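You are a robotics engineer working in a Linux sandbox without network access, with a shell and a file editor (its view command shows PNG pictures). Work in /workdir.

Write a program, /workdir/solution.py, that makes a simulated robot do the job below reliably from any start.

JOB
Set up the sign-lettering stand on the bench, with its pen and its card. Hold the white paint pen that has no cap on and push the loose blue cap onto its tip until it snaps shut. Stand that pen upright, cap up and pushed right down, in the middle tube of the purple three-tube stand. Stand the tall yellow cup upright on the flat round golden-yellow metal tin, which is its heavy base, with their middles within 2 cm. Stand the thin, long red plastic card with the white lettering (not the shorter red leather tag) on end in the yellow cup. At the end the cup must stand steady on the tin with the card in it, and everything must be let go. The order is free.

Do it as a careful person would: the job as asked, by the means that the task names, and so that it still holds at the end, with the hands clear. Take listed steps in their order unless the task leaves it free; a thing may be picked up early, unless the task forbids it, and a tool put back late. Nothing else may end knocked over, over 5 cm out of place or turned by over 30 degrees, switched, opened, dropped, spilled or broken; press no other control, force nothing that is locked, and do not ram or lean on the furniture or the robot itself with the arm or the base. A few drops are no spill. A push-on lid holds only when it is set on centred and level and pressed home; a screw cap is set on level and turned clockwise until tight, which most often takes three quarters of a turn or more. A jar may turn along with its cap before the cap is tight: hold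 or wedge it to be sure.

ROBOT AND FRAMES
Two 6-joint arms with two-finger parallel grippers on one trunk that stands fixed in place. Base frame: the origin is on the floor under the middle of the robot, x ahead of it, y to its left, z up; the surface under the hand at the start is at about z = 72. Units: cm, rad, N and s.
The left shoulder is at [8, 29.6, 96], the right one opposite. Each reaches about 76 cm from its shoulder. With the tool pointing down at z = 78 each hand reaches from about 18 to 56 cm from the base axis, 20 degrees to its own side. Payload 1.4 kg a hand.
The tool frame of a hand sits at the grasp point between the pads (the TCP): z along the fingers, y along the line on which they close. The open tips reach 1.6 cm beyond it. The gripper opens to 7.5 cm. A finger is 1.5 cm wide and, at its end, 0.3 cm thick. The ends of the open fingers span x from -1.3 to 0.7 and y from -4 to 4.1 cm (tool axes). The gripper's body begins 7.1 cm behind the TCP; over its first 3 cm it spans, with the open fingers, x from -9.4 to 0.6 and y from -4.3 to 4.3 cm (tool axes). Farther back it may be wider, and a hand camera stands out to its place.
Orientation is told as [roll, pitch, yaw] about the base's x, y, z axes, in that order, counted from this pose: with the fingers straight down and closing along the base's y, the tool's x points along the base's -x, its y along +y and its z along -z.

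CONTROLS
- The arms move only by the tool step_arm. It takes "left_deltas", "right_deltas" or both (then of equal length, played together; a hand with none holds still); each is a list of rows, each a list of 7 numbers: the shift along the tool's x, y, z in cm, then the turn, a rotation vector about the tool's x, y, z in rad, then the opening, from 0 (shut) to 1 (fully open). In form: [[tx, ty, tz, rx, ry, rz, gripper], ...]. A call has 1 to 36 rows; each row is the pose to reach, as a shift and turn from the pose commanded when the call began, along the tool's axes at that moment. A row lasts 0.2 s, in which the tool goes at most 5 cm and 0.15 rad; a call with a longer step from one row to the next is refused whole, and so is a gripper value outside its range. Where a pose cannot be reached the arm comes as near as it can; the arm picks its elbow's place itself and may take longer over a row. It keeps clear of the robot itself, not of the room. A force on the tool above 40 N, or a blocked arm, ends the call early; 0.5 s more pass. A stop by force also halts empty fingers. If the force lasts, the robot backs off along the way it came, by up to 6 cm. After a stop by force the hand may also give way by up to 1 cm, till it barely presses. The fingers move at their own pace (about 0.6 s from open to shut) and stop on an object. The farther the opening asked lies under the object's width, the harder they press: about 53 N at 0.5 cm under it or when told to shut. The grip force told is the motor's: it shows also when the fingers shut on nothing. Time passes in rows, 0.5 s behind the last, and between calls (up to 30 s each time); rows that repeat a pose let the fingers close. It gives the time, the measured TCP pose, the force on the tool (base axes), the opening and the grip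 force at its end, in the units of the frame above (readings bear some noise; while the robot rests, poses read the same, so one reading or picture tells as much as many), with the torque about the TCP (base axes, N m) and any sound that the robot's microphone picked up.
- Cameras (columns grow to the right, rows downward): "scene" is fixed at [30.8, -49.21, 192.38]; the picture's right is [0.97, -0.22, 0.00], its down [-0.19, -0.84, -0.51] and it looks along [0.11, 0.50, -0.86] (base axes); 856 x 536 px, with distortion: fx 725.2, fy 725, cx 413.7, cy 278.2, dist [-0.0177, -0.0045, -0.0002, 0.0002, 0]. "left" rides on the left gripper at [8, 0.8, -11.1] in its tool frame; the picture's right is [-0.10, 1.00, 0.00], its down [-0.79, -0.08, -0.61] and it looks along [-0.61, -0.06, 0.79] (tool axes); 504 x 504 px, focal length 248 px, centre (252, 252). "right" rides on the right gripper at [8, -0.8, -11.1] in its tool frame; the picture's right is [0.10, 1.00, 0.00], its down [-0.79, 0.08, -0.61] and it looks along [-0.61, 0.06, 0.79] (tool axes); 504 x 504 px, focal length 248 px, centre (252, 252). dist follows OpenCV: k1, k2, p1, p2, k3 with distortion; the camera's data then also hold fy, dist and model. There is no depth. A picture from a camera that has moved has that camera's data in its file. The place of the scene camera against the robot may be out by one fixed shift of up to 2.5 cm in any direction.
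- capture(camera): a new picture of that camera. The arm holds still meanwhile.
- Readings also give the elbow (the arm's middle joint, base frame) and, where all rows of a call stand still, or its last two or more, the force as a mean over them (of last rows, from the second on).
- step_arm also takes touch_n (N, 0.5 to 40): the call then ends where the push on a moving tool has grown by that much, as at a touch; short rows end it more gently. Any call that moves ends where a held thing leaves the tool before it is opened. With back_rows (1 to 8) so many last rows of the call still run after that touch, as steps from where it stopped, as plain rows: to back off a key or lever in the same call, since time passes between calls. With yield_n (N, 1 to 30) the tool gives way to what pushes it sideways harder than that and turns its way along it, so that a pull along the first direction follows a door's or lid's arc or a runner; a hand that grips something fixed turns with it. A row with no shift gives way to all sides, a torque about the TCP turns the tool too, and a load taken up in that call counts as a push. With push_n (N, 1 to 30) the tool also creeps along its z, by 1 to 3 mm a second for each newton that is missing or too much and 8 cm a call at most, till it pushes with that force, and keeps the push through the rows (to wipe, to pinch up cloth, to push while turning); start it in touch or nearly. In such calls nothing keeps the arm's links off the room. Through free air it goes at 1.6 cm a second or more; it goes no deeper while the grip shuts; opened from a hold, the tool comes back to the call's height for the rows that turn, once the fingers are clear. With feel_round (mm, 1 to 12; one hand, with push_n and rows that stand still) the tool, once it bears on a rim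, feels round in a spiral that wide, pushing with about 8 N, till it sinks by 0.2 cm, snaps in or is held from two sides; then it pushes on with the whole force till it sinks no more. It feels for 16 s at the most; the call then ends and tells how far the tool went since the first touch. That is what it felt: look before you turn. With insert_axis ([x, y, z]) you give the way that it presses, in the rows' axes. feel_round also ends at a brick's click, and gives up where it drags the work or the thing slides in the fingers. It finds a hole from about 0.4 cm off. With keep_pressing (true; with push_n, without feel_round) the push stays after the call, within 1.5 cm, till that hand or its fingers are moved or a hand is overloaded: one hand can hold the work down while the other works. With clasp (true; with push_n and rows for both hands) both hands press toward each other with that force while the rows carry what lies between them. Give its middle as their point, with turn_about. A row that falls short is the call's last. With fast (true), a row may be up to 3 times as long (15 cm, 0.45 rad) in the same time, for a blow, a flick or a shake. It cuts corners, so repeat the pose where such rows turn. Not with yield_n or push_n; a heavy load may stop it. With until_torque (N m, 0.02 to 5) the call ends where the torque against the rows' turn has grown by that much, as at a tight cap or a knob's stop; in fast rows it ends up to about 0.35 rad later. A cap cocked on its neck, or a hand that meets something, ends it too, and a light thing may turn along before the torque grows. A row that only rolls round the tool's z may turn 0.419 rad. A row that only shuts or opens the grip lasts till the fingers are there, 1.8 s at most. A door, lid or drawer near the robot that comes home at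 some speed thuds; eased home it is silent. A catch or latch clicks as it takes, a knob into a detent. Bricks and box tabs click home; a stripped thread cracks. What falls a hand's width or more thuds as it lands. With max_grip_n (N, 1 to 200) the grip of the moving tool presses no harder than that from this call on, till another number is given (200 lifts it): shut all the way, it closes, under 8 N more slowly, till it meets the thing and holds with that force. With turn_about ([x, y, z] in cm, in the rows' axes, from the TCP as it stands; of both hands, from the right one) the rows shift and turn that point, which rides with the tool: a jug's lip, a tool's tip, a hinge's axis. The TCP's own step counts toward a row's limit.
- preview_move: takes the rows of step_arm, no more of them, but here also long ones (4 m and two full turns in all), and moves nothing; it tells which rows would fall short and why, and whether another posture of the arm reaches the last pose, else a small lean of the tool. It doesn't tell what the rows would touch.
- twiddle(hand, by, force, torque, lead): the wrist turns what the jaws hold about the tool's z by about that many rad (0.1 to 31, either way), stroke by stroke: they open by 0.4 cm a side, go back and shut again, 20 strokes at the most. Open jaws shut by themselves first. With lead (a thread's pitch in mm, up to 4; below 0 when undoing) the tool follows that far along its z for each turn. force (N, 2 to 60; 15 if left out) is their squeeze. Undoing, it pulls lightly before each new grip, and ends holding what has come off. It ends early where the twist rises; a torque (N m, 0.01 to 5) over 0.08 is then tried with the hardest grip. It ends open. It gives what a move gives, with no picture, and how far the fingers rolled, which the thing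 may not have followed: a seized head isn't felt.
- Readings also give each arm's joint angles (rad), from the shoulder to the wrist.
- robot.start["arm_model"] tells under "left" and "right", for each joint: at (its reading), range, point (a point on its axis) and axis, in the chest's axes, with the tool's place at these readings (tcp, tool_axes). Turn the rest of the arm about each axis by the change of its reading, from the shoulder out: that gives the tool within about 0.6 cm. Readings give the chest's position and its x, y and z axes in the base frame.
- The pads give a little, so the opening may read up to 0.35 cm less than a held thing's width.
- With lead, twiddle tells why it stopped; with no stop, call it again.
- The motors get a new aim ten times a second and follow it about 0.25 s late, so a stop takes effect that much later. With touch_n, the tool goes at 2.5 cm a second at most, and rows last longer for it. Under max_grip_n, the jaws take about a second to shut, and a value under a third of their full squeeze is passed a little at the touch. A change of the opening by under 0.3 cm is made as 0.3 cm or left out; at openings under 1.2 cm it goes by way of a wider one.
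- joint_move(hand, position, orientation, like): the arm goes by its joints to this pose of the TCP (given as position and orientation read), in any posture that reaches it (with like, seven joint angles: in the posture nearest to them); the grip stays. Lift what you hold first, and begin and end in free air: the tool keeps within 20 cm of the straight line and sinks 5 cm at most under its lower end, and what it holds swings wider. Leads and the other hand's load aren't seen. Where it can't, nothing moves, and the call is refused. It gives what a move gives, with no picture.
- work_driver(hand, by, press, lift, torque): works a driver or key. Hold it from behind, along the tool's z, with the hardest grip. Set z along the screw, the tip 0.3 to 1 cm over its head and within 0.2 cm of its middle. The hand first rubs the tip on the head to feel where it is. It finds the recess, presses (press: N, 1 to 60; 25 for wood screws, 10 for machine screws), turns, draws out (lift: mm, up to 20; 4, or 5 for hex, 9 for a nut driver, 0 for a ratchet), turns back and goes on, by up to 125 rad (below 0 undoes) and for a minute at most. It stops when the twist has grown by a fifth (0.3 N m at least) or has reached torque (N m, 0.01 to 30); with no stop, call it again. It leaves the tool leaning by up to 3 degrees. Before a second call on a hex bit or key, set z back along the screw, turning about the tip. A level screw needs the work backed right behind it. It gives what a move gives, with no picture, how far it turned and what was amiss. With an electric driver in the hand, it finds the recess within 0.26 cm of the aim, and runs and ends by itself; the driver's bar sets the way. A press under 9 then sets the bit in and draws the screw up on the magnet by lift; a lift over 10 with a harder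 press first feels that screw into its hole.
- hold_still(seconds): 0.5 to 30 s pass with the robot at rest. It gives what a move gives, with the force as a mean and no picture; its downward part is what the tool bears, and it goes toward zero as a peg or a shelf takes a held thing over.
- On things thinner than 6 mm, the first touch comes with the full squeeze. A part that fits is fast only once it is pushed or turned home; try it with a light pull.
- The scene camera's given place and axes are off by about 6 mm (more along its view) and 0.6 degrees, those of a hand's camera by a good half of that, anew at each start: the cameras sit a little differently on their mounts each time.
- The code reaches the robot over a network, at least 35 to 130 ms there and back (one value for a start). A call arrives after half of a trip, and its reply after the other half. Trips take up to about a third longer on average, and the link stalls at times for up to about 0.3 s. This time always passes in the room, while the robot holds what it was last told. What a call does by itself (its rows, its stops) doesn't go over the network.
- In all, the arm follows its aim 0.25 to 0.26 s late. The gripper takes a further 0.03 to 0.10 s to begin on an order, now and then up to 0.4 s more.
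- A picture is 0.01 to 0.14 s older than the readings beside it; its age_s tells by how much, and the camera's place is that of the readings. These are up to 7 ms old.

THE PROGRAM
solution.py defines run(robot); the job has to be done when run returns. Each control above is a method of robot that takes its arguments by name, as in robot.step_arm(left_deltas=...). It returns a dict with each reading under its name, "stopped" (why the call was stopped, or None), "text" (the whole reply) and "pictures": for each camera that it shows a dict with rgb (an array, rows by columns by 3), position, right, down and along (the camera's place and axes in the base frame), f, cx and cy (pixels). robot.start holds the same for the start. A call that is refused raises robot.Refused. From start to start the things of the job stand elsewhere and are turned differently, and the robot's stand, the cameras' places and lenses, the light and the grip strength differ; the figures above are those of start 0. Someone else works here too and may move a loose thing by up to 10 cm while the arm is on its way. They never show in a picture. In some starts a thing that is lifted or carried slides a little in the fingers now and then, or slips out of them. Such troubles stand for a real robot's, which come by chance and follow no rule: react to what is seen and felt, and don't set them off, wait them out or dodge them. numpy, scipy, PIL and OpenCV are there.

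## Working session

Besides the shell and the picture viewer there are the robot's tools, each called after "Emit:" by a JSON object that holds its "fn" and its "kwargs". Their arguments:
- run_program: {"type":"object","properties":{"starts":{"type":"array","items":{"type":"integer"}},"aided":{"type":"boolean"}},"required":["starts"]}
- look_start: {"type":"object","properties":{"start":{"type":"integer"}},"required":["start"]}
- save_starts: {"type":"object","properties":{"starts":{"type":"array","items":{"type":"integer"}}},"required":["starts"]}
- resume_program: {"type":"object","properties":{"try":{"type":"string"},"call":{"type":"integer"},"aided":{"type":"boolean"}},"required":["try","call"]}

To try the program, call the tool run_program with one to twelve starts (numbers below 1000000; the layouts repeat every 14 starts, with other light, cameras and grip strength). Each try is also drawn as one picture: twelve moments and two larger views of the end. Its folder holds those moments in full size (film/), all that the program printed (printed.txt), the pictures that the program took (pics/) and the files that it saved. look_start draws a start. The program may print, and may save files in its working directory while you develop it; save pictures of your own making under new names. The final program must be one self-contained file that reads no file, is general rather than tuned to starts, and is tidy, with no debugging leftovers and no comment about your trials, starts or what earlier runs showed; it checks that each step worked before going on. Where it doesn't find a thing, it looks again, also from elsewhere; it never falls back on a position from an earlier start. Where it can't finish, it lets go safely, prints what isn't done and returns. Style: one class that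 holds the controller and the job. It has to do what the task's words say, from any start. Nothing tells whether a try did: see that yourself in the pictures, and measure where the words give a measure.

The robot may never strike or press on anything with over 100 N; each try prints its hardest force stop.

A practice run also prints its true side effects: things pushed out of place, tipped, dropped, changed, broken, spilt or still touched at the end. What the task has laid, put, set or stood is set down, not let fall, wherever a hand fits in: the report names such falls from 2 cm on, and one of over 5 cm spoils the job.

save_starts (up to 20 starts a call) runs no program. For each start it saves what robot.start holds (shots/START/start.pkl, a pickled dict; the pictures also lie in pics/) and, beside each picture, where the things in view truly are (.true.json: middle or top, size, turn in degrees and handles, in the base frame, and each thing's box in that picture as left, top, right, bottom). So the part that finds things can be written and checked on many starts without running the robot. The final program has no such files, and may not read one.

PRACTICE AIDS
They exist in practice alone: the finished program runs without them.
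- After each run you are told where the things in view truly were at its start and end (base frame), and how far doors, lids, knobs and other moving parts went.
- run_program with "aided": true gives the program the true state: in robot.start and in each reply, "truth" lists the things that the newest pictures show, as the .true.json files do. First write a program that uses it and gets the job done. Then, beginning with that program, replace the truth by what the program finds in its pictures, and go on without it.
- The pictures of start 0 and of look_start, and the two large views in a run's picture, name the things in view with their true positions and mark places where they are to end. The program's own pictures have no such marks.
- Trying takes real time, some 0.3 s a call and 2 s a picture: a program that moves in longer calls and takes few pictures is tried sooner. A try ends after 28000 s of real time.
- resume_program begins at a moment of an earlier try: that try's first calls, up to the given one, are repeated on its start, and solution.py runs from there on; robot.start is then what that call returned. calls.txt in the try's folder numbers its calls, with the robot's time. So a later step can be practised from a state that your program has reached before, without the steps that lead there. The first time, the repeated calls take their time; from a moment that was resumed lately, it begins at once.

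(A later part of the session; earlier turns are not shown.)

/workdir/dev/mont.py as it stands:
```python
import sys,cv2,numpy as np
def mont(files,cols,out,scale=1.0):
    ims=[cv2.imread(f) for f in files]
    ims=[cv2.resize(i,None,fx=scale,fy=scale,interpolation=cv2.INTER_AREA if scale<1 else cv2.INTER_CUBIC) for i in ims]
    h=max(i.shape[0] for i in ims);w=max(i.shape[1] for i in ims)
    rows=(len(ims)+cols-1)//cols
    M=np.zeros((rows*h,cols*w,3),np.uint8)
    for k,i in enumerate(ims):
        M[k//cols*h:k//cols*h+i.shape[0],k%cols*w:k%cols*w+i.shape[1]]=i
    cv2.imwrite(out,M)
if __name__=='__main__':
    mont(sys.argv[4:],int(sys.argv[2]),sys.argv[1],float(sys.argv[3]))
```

View /workdir/view/a.png

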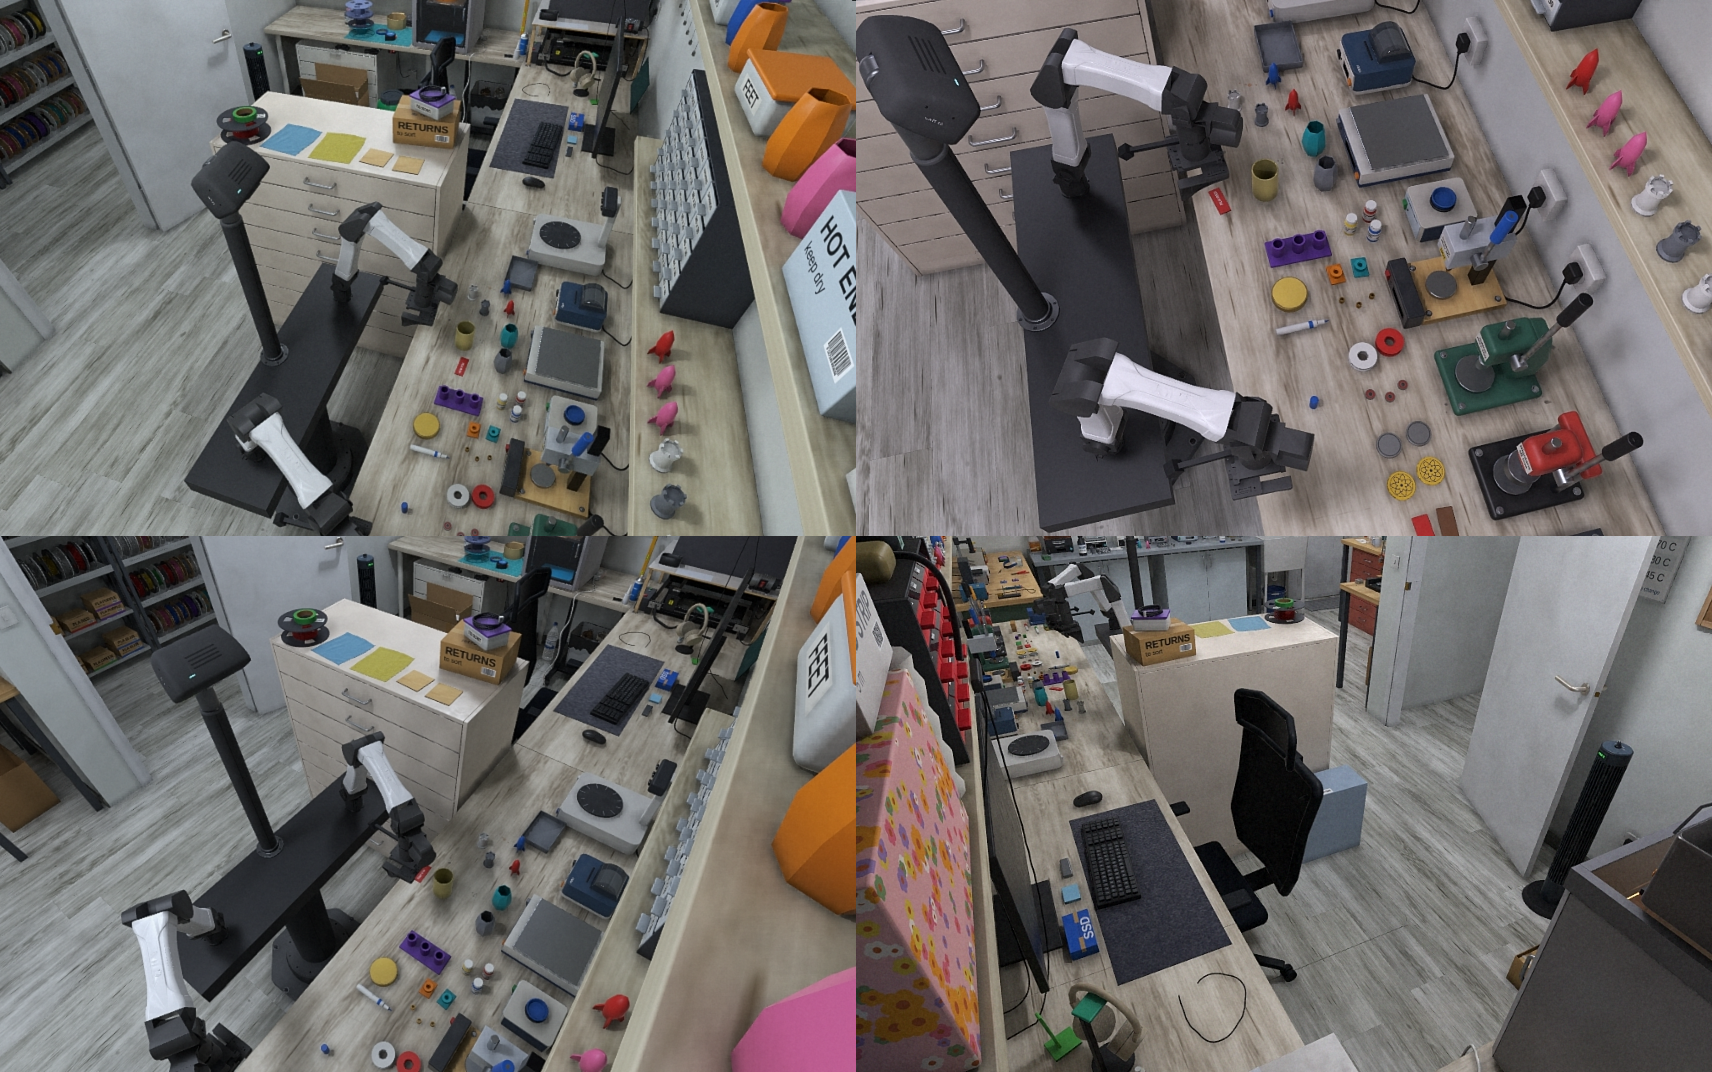

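View /workdir/view/b.png

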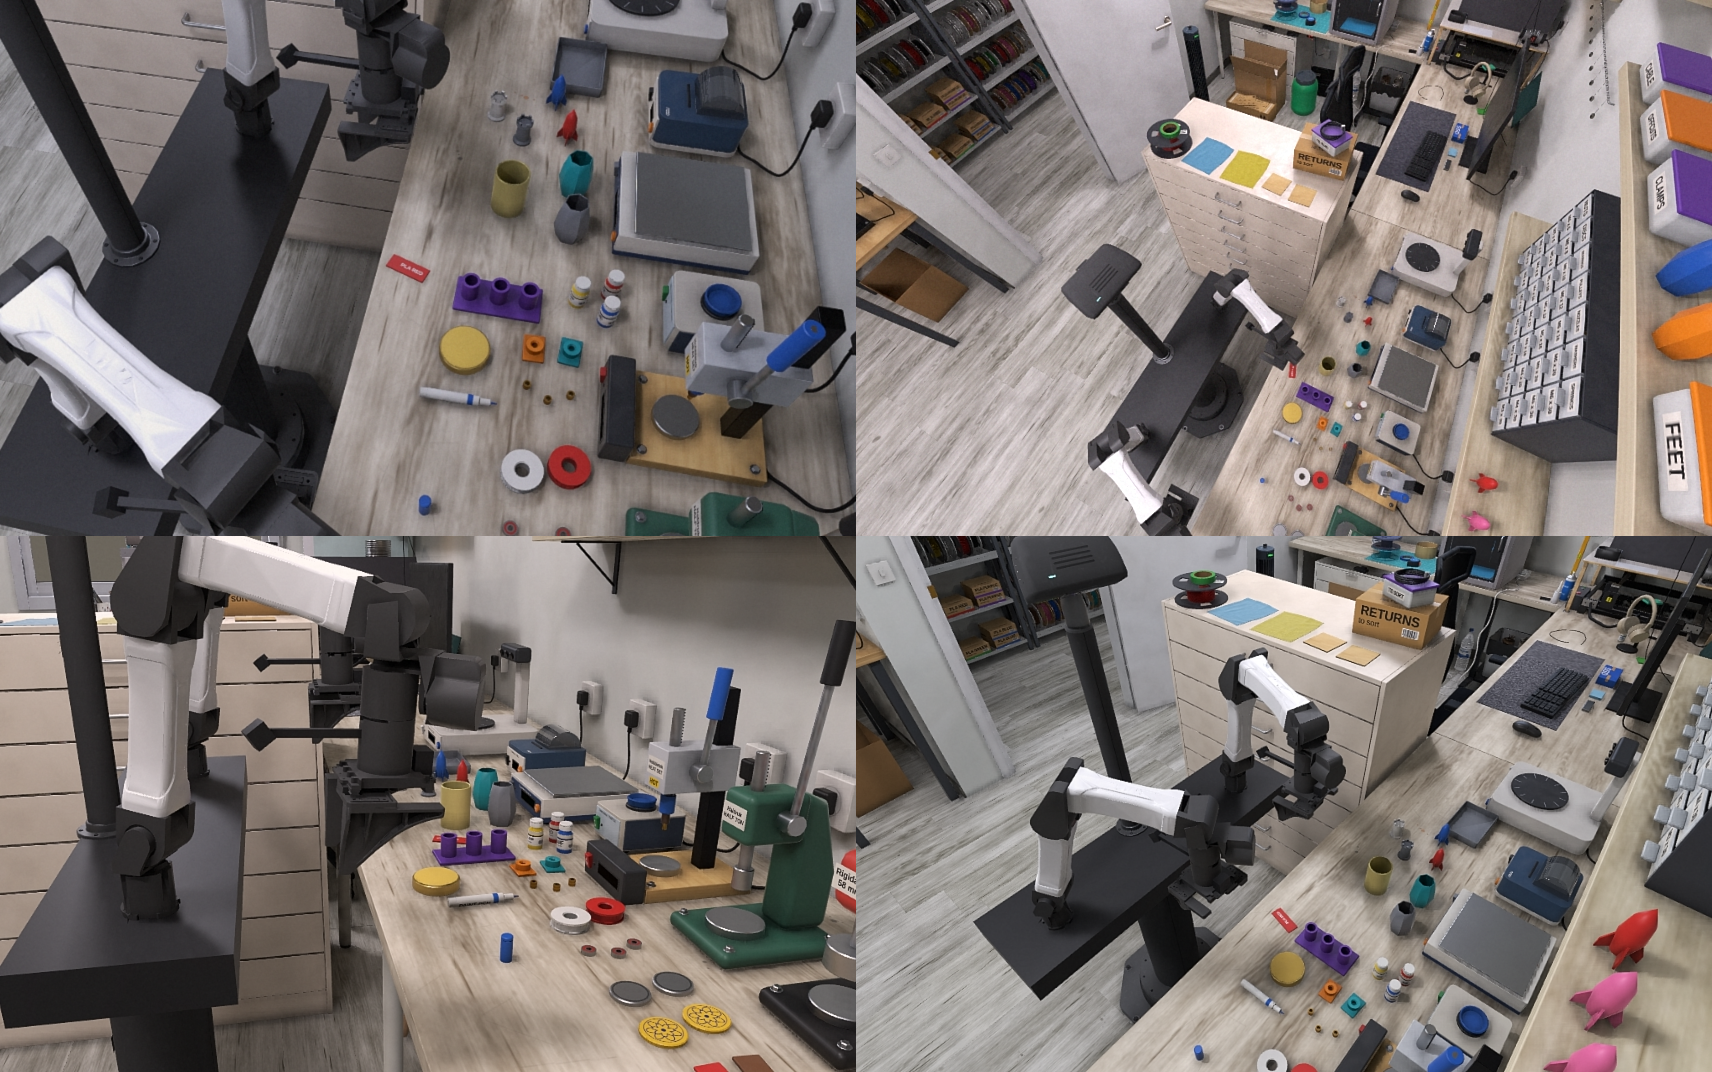

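View /workdir/view/c.png

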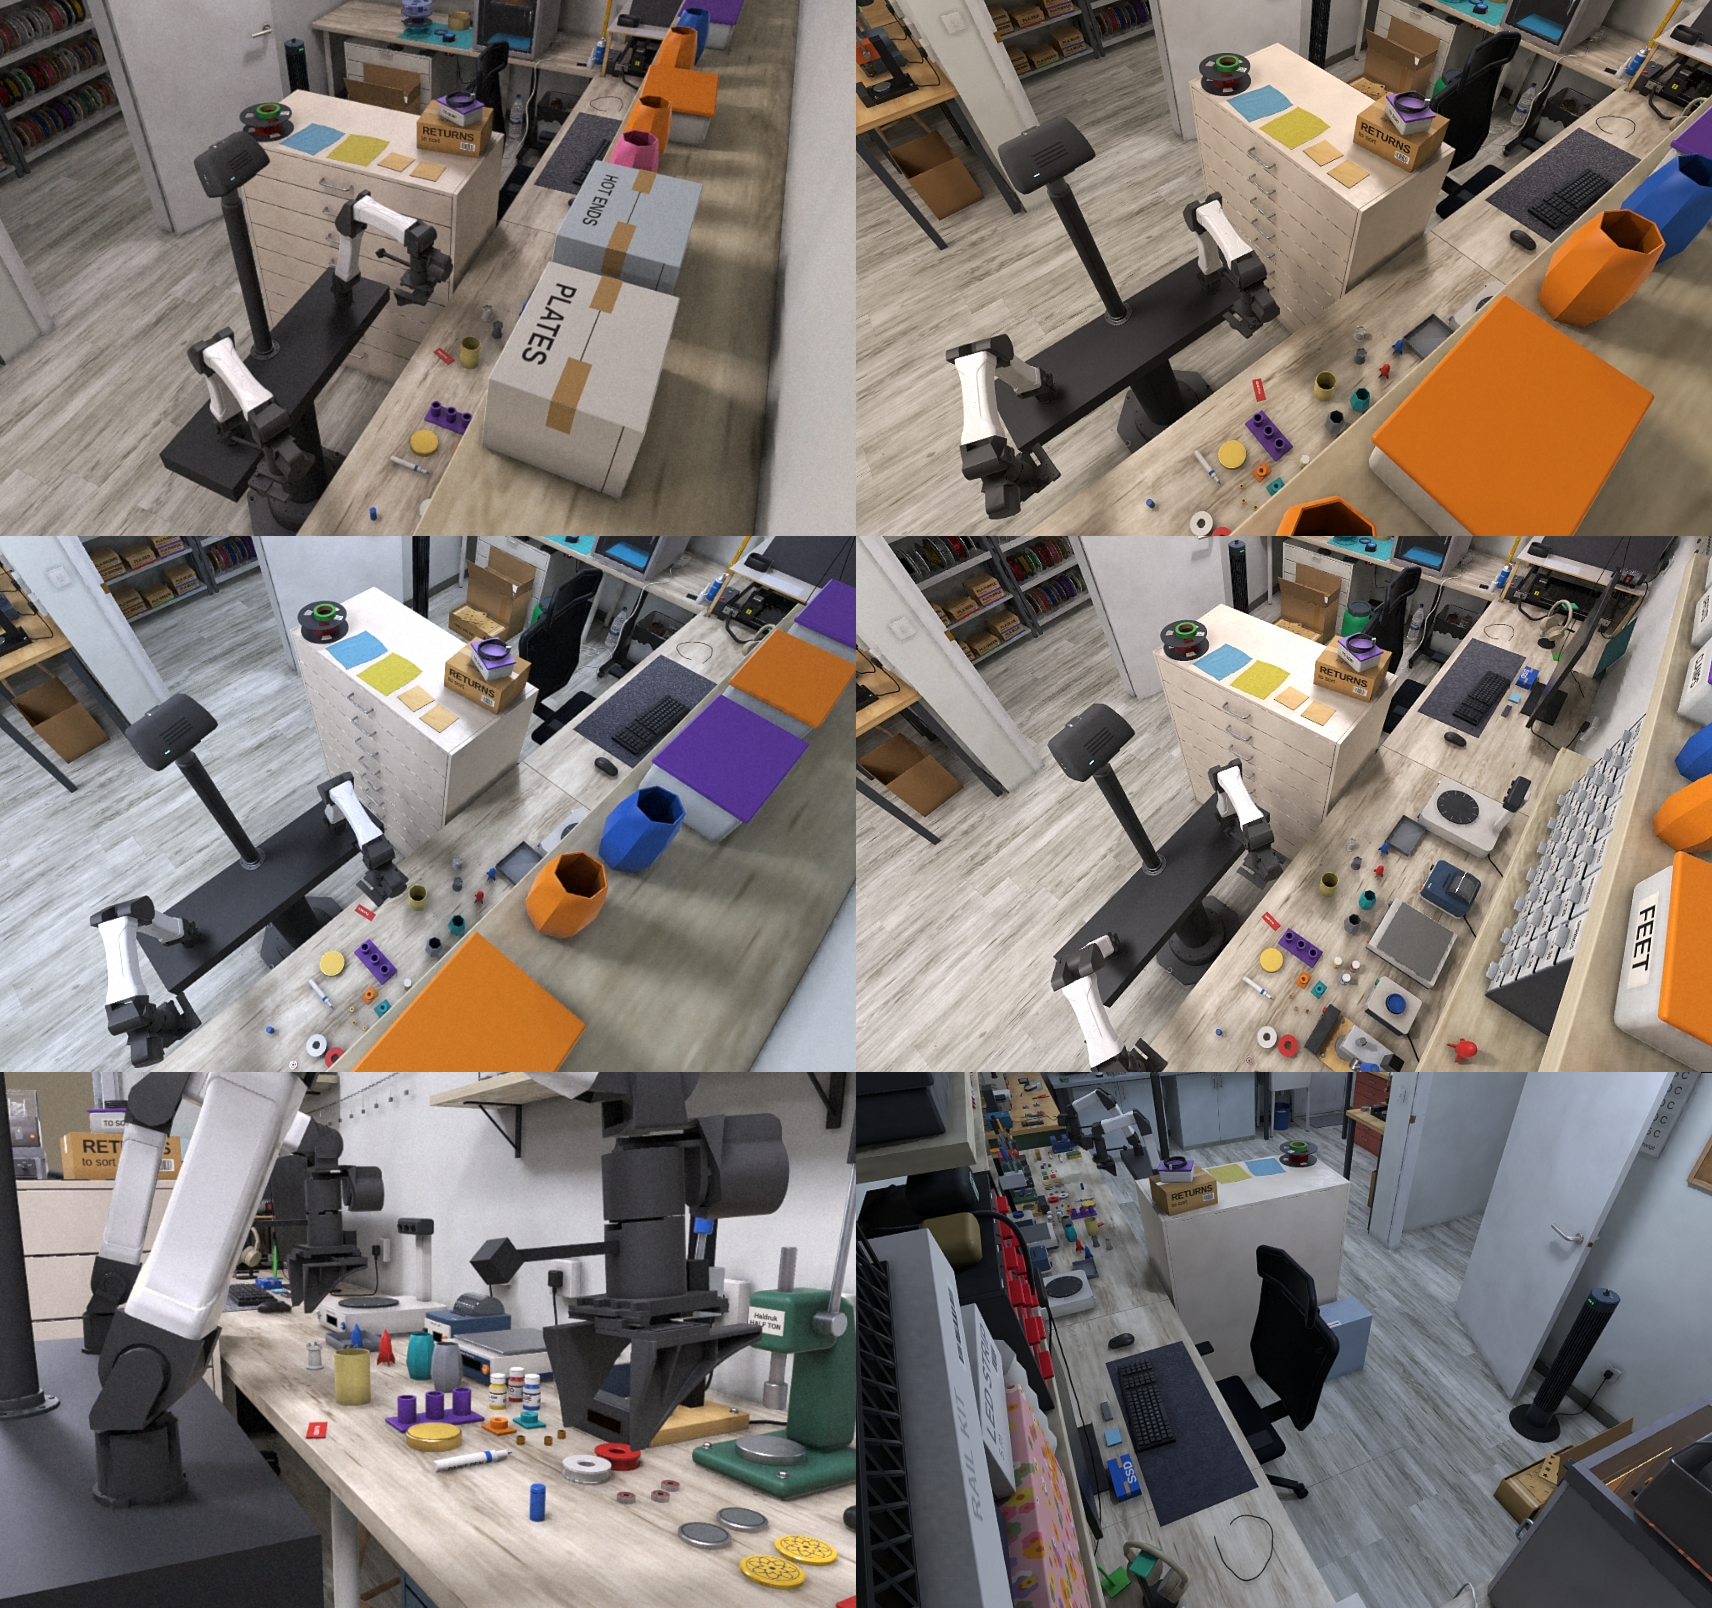

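```bash
cd /workdir; python3 dev/mont.py view/a.png 4 0.9 shots/{0,1,2,3,4,5}/pics/000_left.png shots/{0,1,2,3,4,5}/pics/000_right.png; python3 -c "
import cv2
i=cv2.imread('shots/13/pics/000_scene.png');cv2.imwrite('view/b.png',cv2.resize(i[100:500,280:856],None,fx=3,fy=3,interpolation=cv2.INTER_CUBIC))
i=cv2.imread('shots/7/pics/000_scene.png');cv2.imwrite('view/c.png',cv2.resize(i[50:450,200:700],None,fx=3,fy=3,interpolation=cv2.INTER_CUBIC))
"
```

```text
(no output)
```

View /workdir/view/a.png

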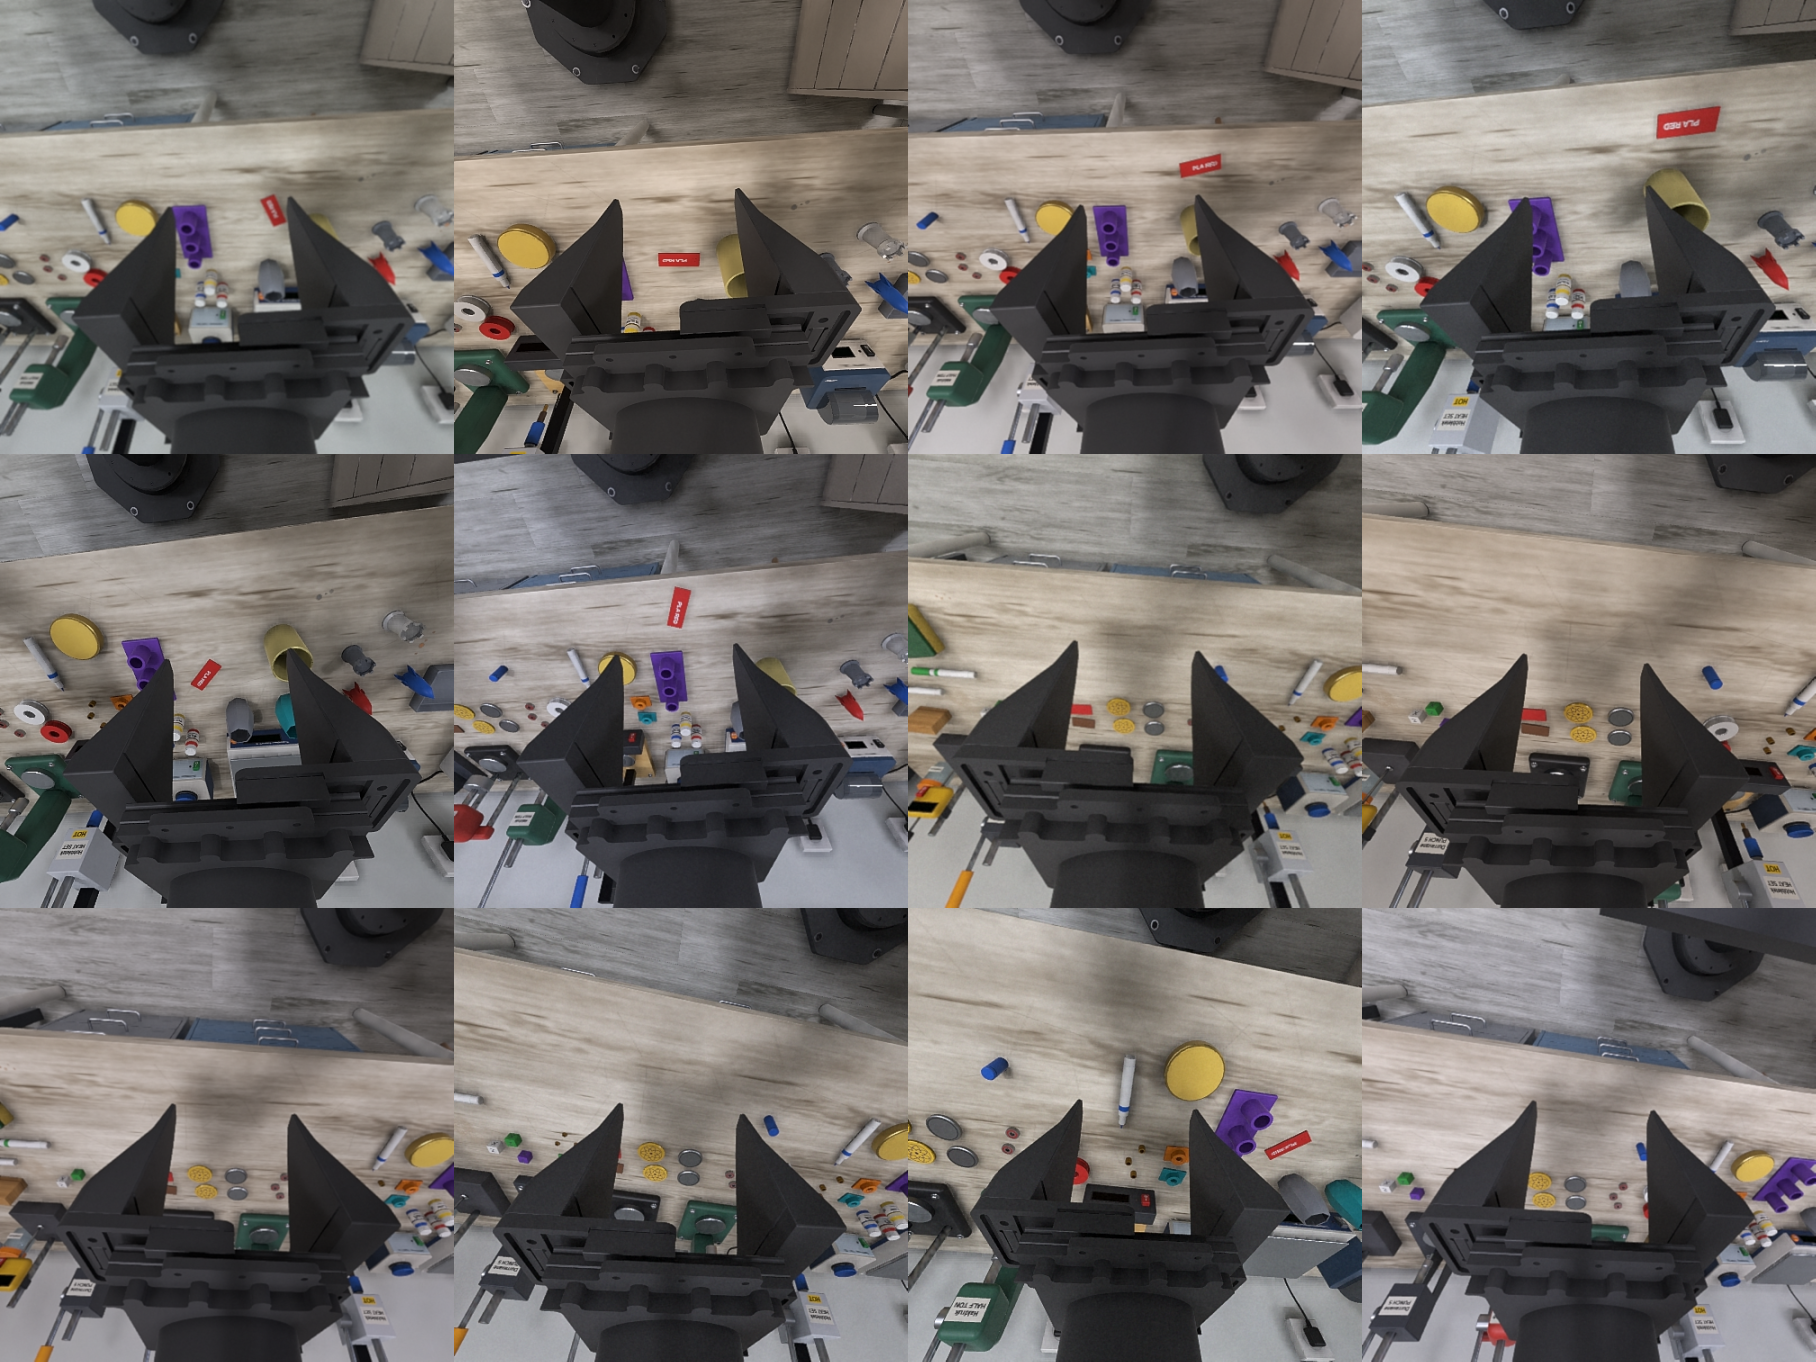

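View /workdir/view/b.png

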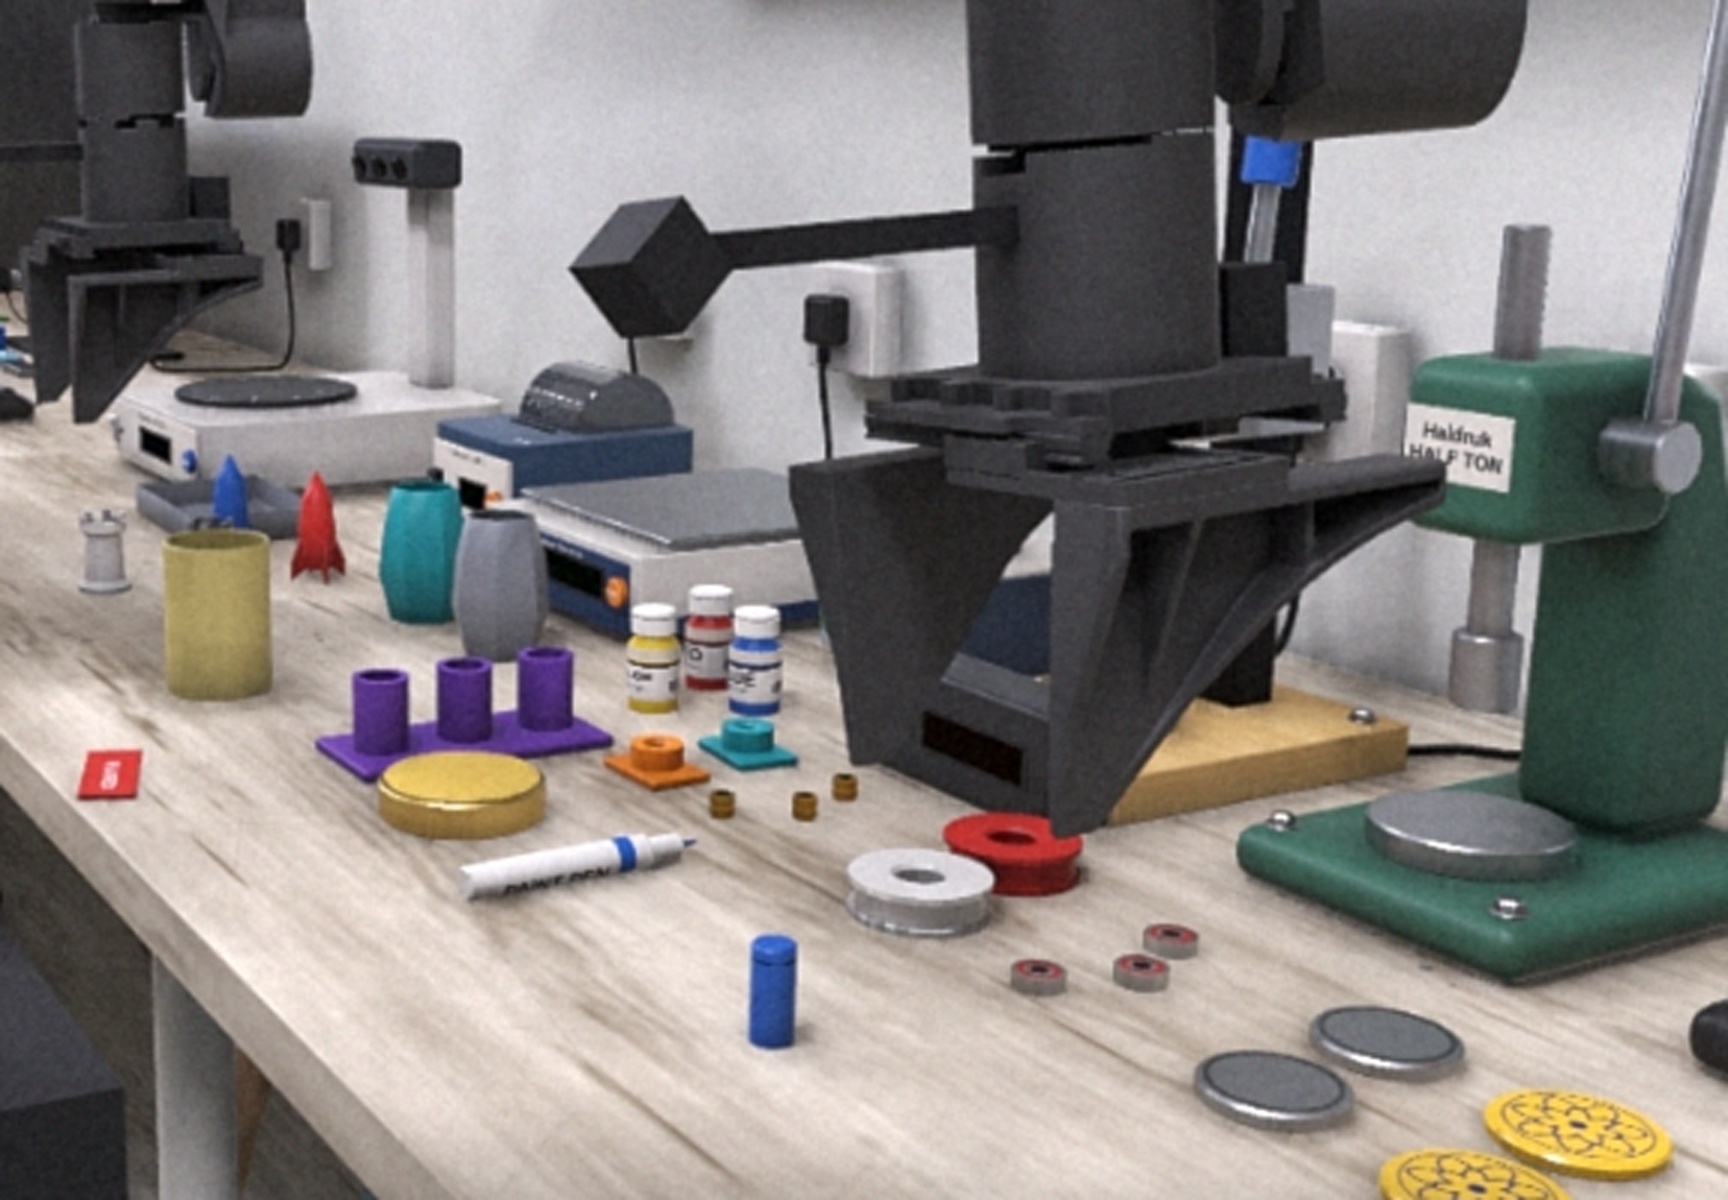

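View /workdir/view/c.png

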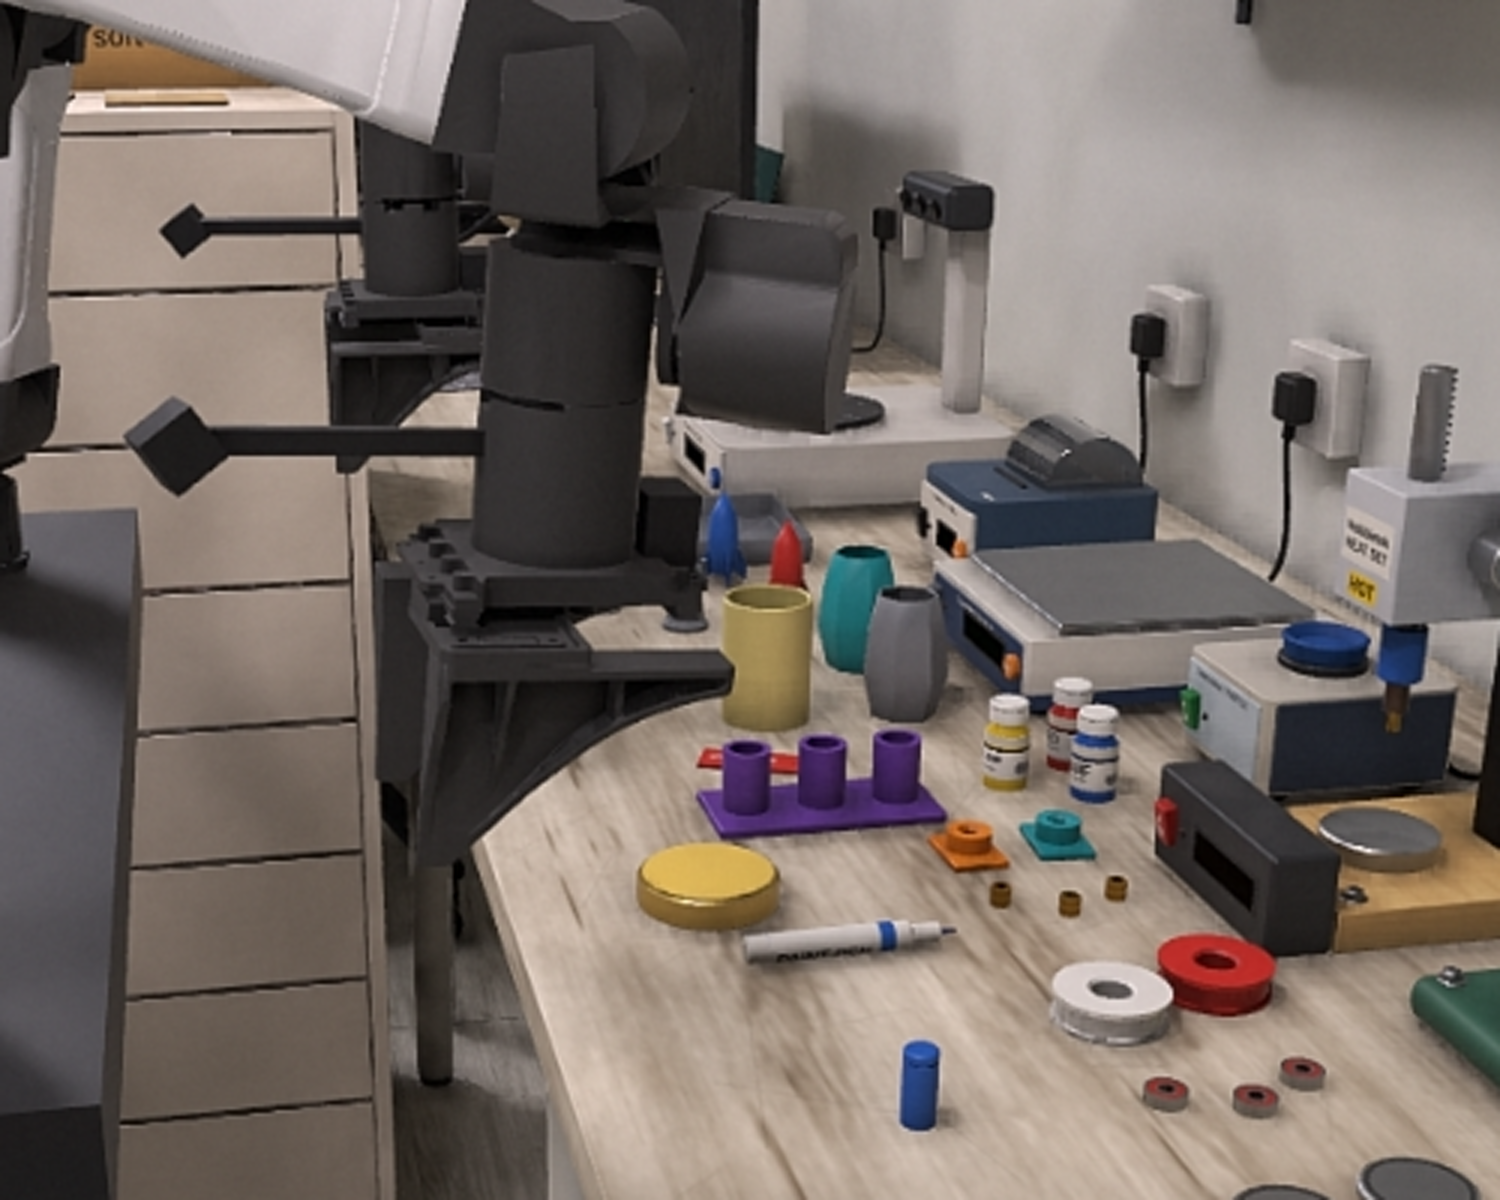

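```bash
cd /workdir; cat > dev/kin.py <<'E'
import numpy as np
from scipy.spatial.transform import Rotation as Rot
R0=np.diag([-1.,1,-1])
def rv(v): return Rot.from_rotvec(v).as_matrix()
def logR(R): return Rot.from_matrix(R).as_rotvec()
def ori2R(o): return Rot.from_euler('xyz',o).as_matrix()@R0
def R2ori(R): return Rot.from_matrix(R@R0.T).as_euler('xyz')
def Rz(a): return rv([0,0,a])
def Ry(a): return rv([0,a,0])
def Rx(a): return rv([a,0,0])
def toolR(yaw=0,tilt=0,roll=0,spin=0):
    "degrees; tilt>0 points the fingers forward"
    r=np.radians
    return Rz(r(yaw))@Rx(r(roll))@Ry(-r(tilt))@Rz(r(spin))@R0
def rod(a,t):
    K=np.array([[0,-a[2],a[1]],[a[2],0,-a[0]],[-a[1],a[0],0]])
    return np.eye(3)+np.sin(t)*K+(1-np.cos(t))*K@K
class Arm:
    def __init__(s,start,hand):
        m=start['arm_model'][hand]; k=[0,1,3,4,5,6]; s.k=k
        c=np.array(start['chest position'])
        s.at=np.array(m['at'])[k]; s.rng=np.array(m['range'])[k]
        s.pt=np.array(m['point'])[k]+c; s.ax=np.array(m['axis'])[k]; s.ax/=np.linalg.norm(s.ax,axis=1)[:,None]
        s.p0=np.array(m['tcp'])+c; s.R0=Rot.from_matrix(np.array(m['tool_axes']).T).as_matrix()
    def fk(s,q):
        R=np.eye(3);t=np.zeros(3);P=[];A=[]
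        for i in range(6):
            P.append(R@s.pt[i]+t);A.append(R@s.ax[i])
            Q=rod(s.ax[i],q[i]-s.at[i]); t=t+R@(s.pt[i]-Q@s.pt[i]); R=R@Q
        p=R@s.p0+t; P=np.array(P);A=np.array(A)
        J=np.vstack([np.cross(A,p-P).T,A.T])
        return p,R@s.R0,J,P
    def ik(s,p,R,q=None,n=60):
        q=s.at.copy() if q is None else np.array(q,float)
        W=np.array([1,1,1,20,20,20.])
        for _ in range(n):
            p1,R1,J,_=s.fk(q)
            e=np.r_[p-p1,logR(R@R1.T)]*W
            if np.linalg.norm(e)<0.005: break
            Jw=J*W[:,None]
            d=np.linalg.solve(Jw.T@Jw+np.eye(6)*(0.05+0.3*np.linalg.norm(e)),Jw.T@e)
            d*=min(1,0.4/np.abs(d).max())
            q=np.clip(q+d,s.rng[:,0],s.rng[:,1])
        return q,np.linalg.norm(e)
E
cat > dev/t1.py <<'E'
import sys;sys.path.insert(0,'dev')
from kin import *
import pickle
np.set_printoptions(precision=2,suppress=True,linewidth=150)
st=pickle.load(open('shots/0/start.pkl','rb'))
L=Arm(st,'left');R=Arm(st,'right')
print(np.array(st['arm_model']['right']['tool_axes']),ori2R(st['right_orientation']).T)
for nm,A,pts in [('L',L,[(54,10,85),(59,10,85),(59,15,85),(54,5,85),(49,5,85),(48,-15,73),(48,-10,73),(53,-10,73),(43,-15,73),(53,4.6,82),(47.6,-7.4,82),(60,28,80)]),('R',R,[(54,10,85),(59,15,85),(48,-15,73),(53,-5,73),(53,-23,75),(53,4.6,82),(47.6,-7.4,82)])]:
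  for p in pts:
    out=[]
    az=np.degrees(np.arctan2(p[1]-A.pt[0][1],p[0]-A.pt[0][0]))
    for yaw in (az,0):
      ok=[]
      for t in range(-40,91,5):
        q,e=A.ik(np.array(p,float),toolR(yaw,t))
        if e<0.1 and q[2]<2.75: ok.append(t)
      out.append((ok[0],ok[-1]) if ok else None)
    print(nm,p,round(az),out)
E
python3 dev/t1.py
```

```text
[[-1.    0.   -0.  ]
 [ 0.    1.   -0.01]
 [ 0.   -0.01 -1.  ]] [[-1.    0.    0.  ]
 [ 0.    1.   -0.01]
 [-0.   -0.01 -1.  ]]
L (54, 10, 85) -23 [(15, 85), (15, 90)]
L (59, 10, 85) -21 [(25, 90), (25, 90)]
L (59, 15, 85) -16 [(20, 90), (20, 90)]
L (54, 5, 85) -28 [(20, 90), (20, 90)]
L (49, 5, 85) -30 [(10, 85), (5, 90)]
L (48, -15, 73) -47 [(30, 90), (40, 90)]
L (48, -10, 73) -44 [(25, 85), (25, 90)]
L (53, -10, 73) -40 [(30, 90), (40, 90)]
L (43, -15, 73) -51 [(25, 85), (30, 90)]
L (53, 4.6, 82) -28 [(15, 85), (15, 90)]
L (47.6, -7.4, 82) -42 [(20, 90), (25, 90)]
L (60, 28, 80) -2 [(15, 85), (15, 85)]
R (54, 10, 85) 40 [(35, 90), (45, 90)]
R (59, 15, 85) 40 [(55, 90), (70, 90)]
R (48, -15, 73) 20 [(-10, 70), (-10, 70)]
R (53, -5, 73) 28 [(10, 80), (10, 85)]
R (53, -23, 75) 8 [(0, 75), (0, 75)]
R (53, 4.6, 82) 36 [(25, 90), (30, 90)]
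R (47.6, -7.4, 82) 29 [(0, 80), (0, 85)]
```

```bash
cd /workdir; cat > dev/base.py <<'E'
import sys,os,pickle,time
sys.path.insert(0,'/workdir/dev')
from kin import *
np.set_printoptions(precision=2,suppress=True,linewidth=170)
class Base:
    def __init__(s,robot):
        s.r=robot; s.last=robot.start; s.log=[]
        st=robot.start
        s.arm={h:Arm(st,h) for h in('left','right')}
        s.cmd={h:s.pose(h) for h in s.arm}; s.grip={h:1.0 for h in s.arm}
        s.rec('start',st)
    def rec(s,tag,rep,**kw):
        d={k:v for k,v in rep.items()}
        d['tag']=tag; d['cmd']={h:(s.cmd[h][0].copy(),s.cmd[h][1].copy()) for h in s.cmd}; d.update(kw)
        s.log.append(d)
        if 'left_position' in rep or 'right_position' in rep: s.last={**s.last,**rep}
        return rep
    def save(s):
        pickle.dump(s.log,open('log.pkl','wb'))
    def pose(s,h): return np.array(s.last[h+'_position'],float),ori2R(s.last[h+'_orientation'])
    def q(s,h): return np.array(s.last[h+'_joint angles'])[[0,1,3,4,5,6]]
    def rows(s,h,p,R,g=None,step=2.5,turn=0.1,hold=0,n=None):
        p0,Q0=s.cmd[h]; d=Q0.T@(np.array(p,float)-p0); w=logR(Q0.T@R)
        n=n or int(max(1,np.ceil(np.linalg.norm(d)/step),np.ceil(np.linalg.norm(w)/turn)))
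        g=s.grip[h] if g is None else g
        return [[*(d*f),*(w*f),g] for f in [(i+1)/n for i in range(n)]+[1]*hold]
    def move(s,h,p,R,g=None,step=2.5,turn=0.1,hold=0,tag='move',**kw):
        rows=s.rows(h,p,R,g,step,turn,hold)
        rep=s.r.step_arm(**{h+'_deltas':[[float(x) for x in r] for r in rows]},**kw)
        s.cmd[h]=(np.array(p,float),R); s.grip[h]=rows[-1][6]
        return s.rec(tag,rep,hand=h)
    def err(s,h):
        p,R=s.pose(h); pc,Rc=s.cmd[h]
        return p-pc,np.degrees(logR(R@Rc.T))
    def cap(s,c,tag='cap'):
        return s.rec(tag,s.r.capture(camera=c),cam=c)
E
cat > solution.py <<'E'
import sys,os
sys.path.insert(0,'/workdir/dev')
from base import *
def run(robot):
    print(os.getcwd(), [a for a in dir(robot) if not a.startswith('_')])
    b=Base(robot)
    T={t['name']:t for t in robot.start['truth']}
    print(T)
    h='right'
    t0=time.time()
    rep=b.move(h,[36,-22,92],toolR(0,10)); print(rep['text']); print(list(rep), list(rep['pictures'])); print(b.err(h),time.time()-t0)
    rep=b.cap(h); print(rep['text']); print(list(rep),time.time()-t0)
    for p,R in [([38,-15,88],toolR(0,0)),([38,-15,88],toolR(0,20)),([40,-10,84],toolR(0,30)),([42,-12,82],toolR(30,20)),([42,-12,82],toolR(-30,20)),([44,-23,82],toolR(0,0)),([44,-12,84],toolR(0,45))]:
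        rep=b.move(h,p,R); print(p,b.err(h),rep['right_wrist_force'],rep['stopped'],b.q(h),rep['t'],time.time()-t0)
        qc,_=b.arm[h].ik(np.array(p,float),R,b.q(h)); print('   dq',np.degrees(b.q(h)-qc), 'fk',b.arm[h].fk(b.q(h))[0]-b.pose(h)[0])
        b.cap(h)
    # stiffness: press on the bench
    for tilt in (0,30):
        R=toolR(0,tilt)
        b.move(h,[42,-15,80],R,g=0.0)
        for z in (76,75,74,73.5,73,72.5,72,71.5,71,70.5,70,69):
            rep=b.move(h,[42,-15,z],R,hold=2,step=1)
            qc,_=b.arm[h].ik(np.array([42,-15,z],float),R,b.q(h))
            print(tilt,z,b.pose(h)[0],b.err(h)[1],rep['right_wrist_force'],rep['right_ft_torque'],rep['stopped'],'dq',np.degrees(b.q(h)-qc))
            if z in(76,73.5,70): b.cap(h)
            if rep['stopped'] or rep['right_wrist_force'][2]>25: break
        b.move(h,[42,-15,80],R)
    b.save()
E
```

```text
(no output)
```

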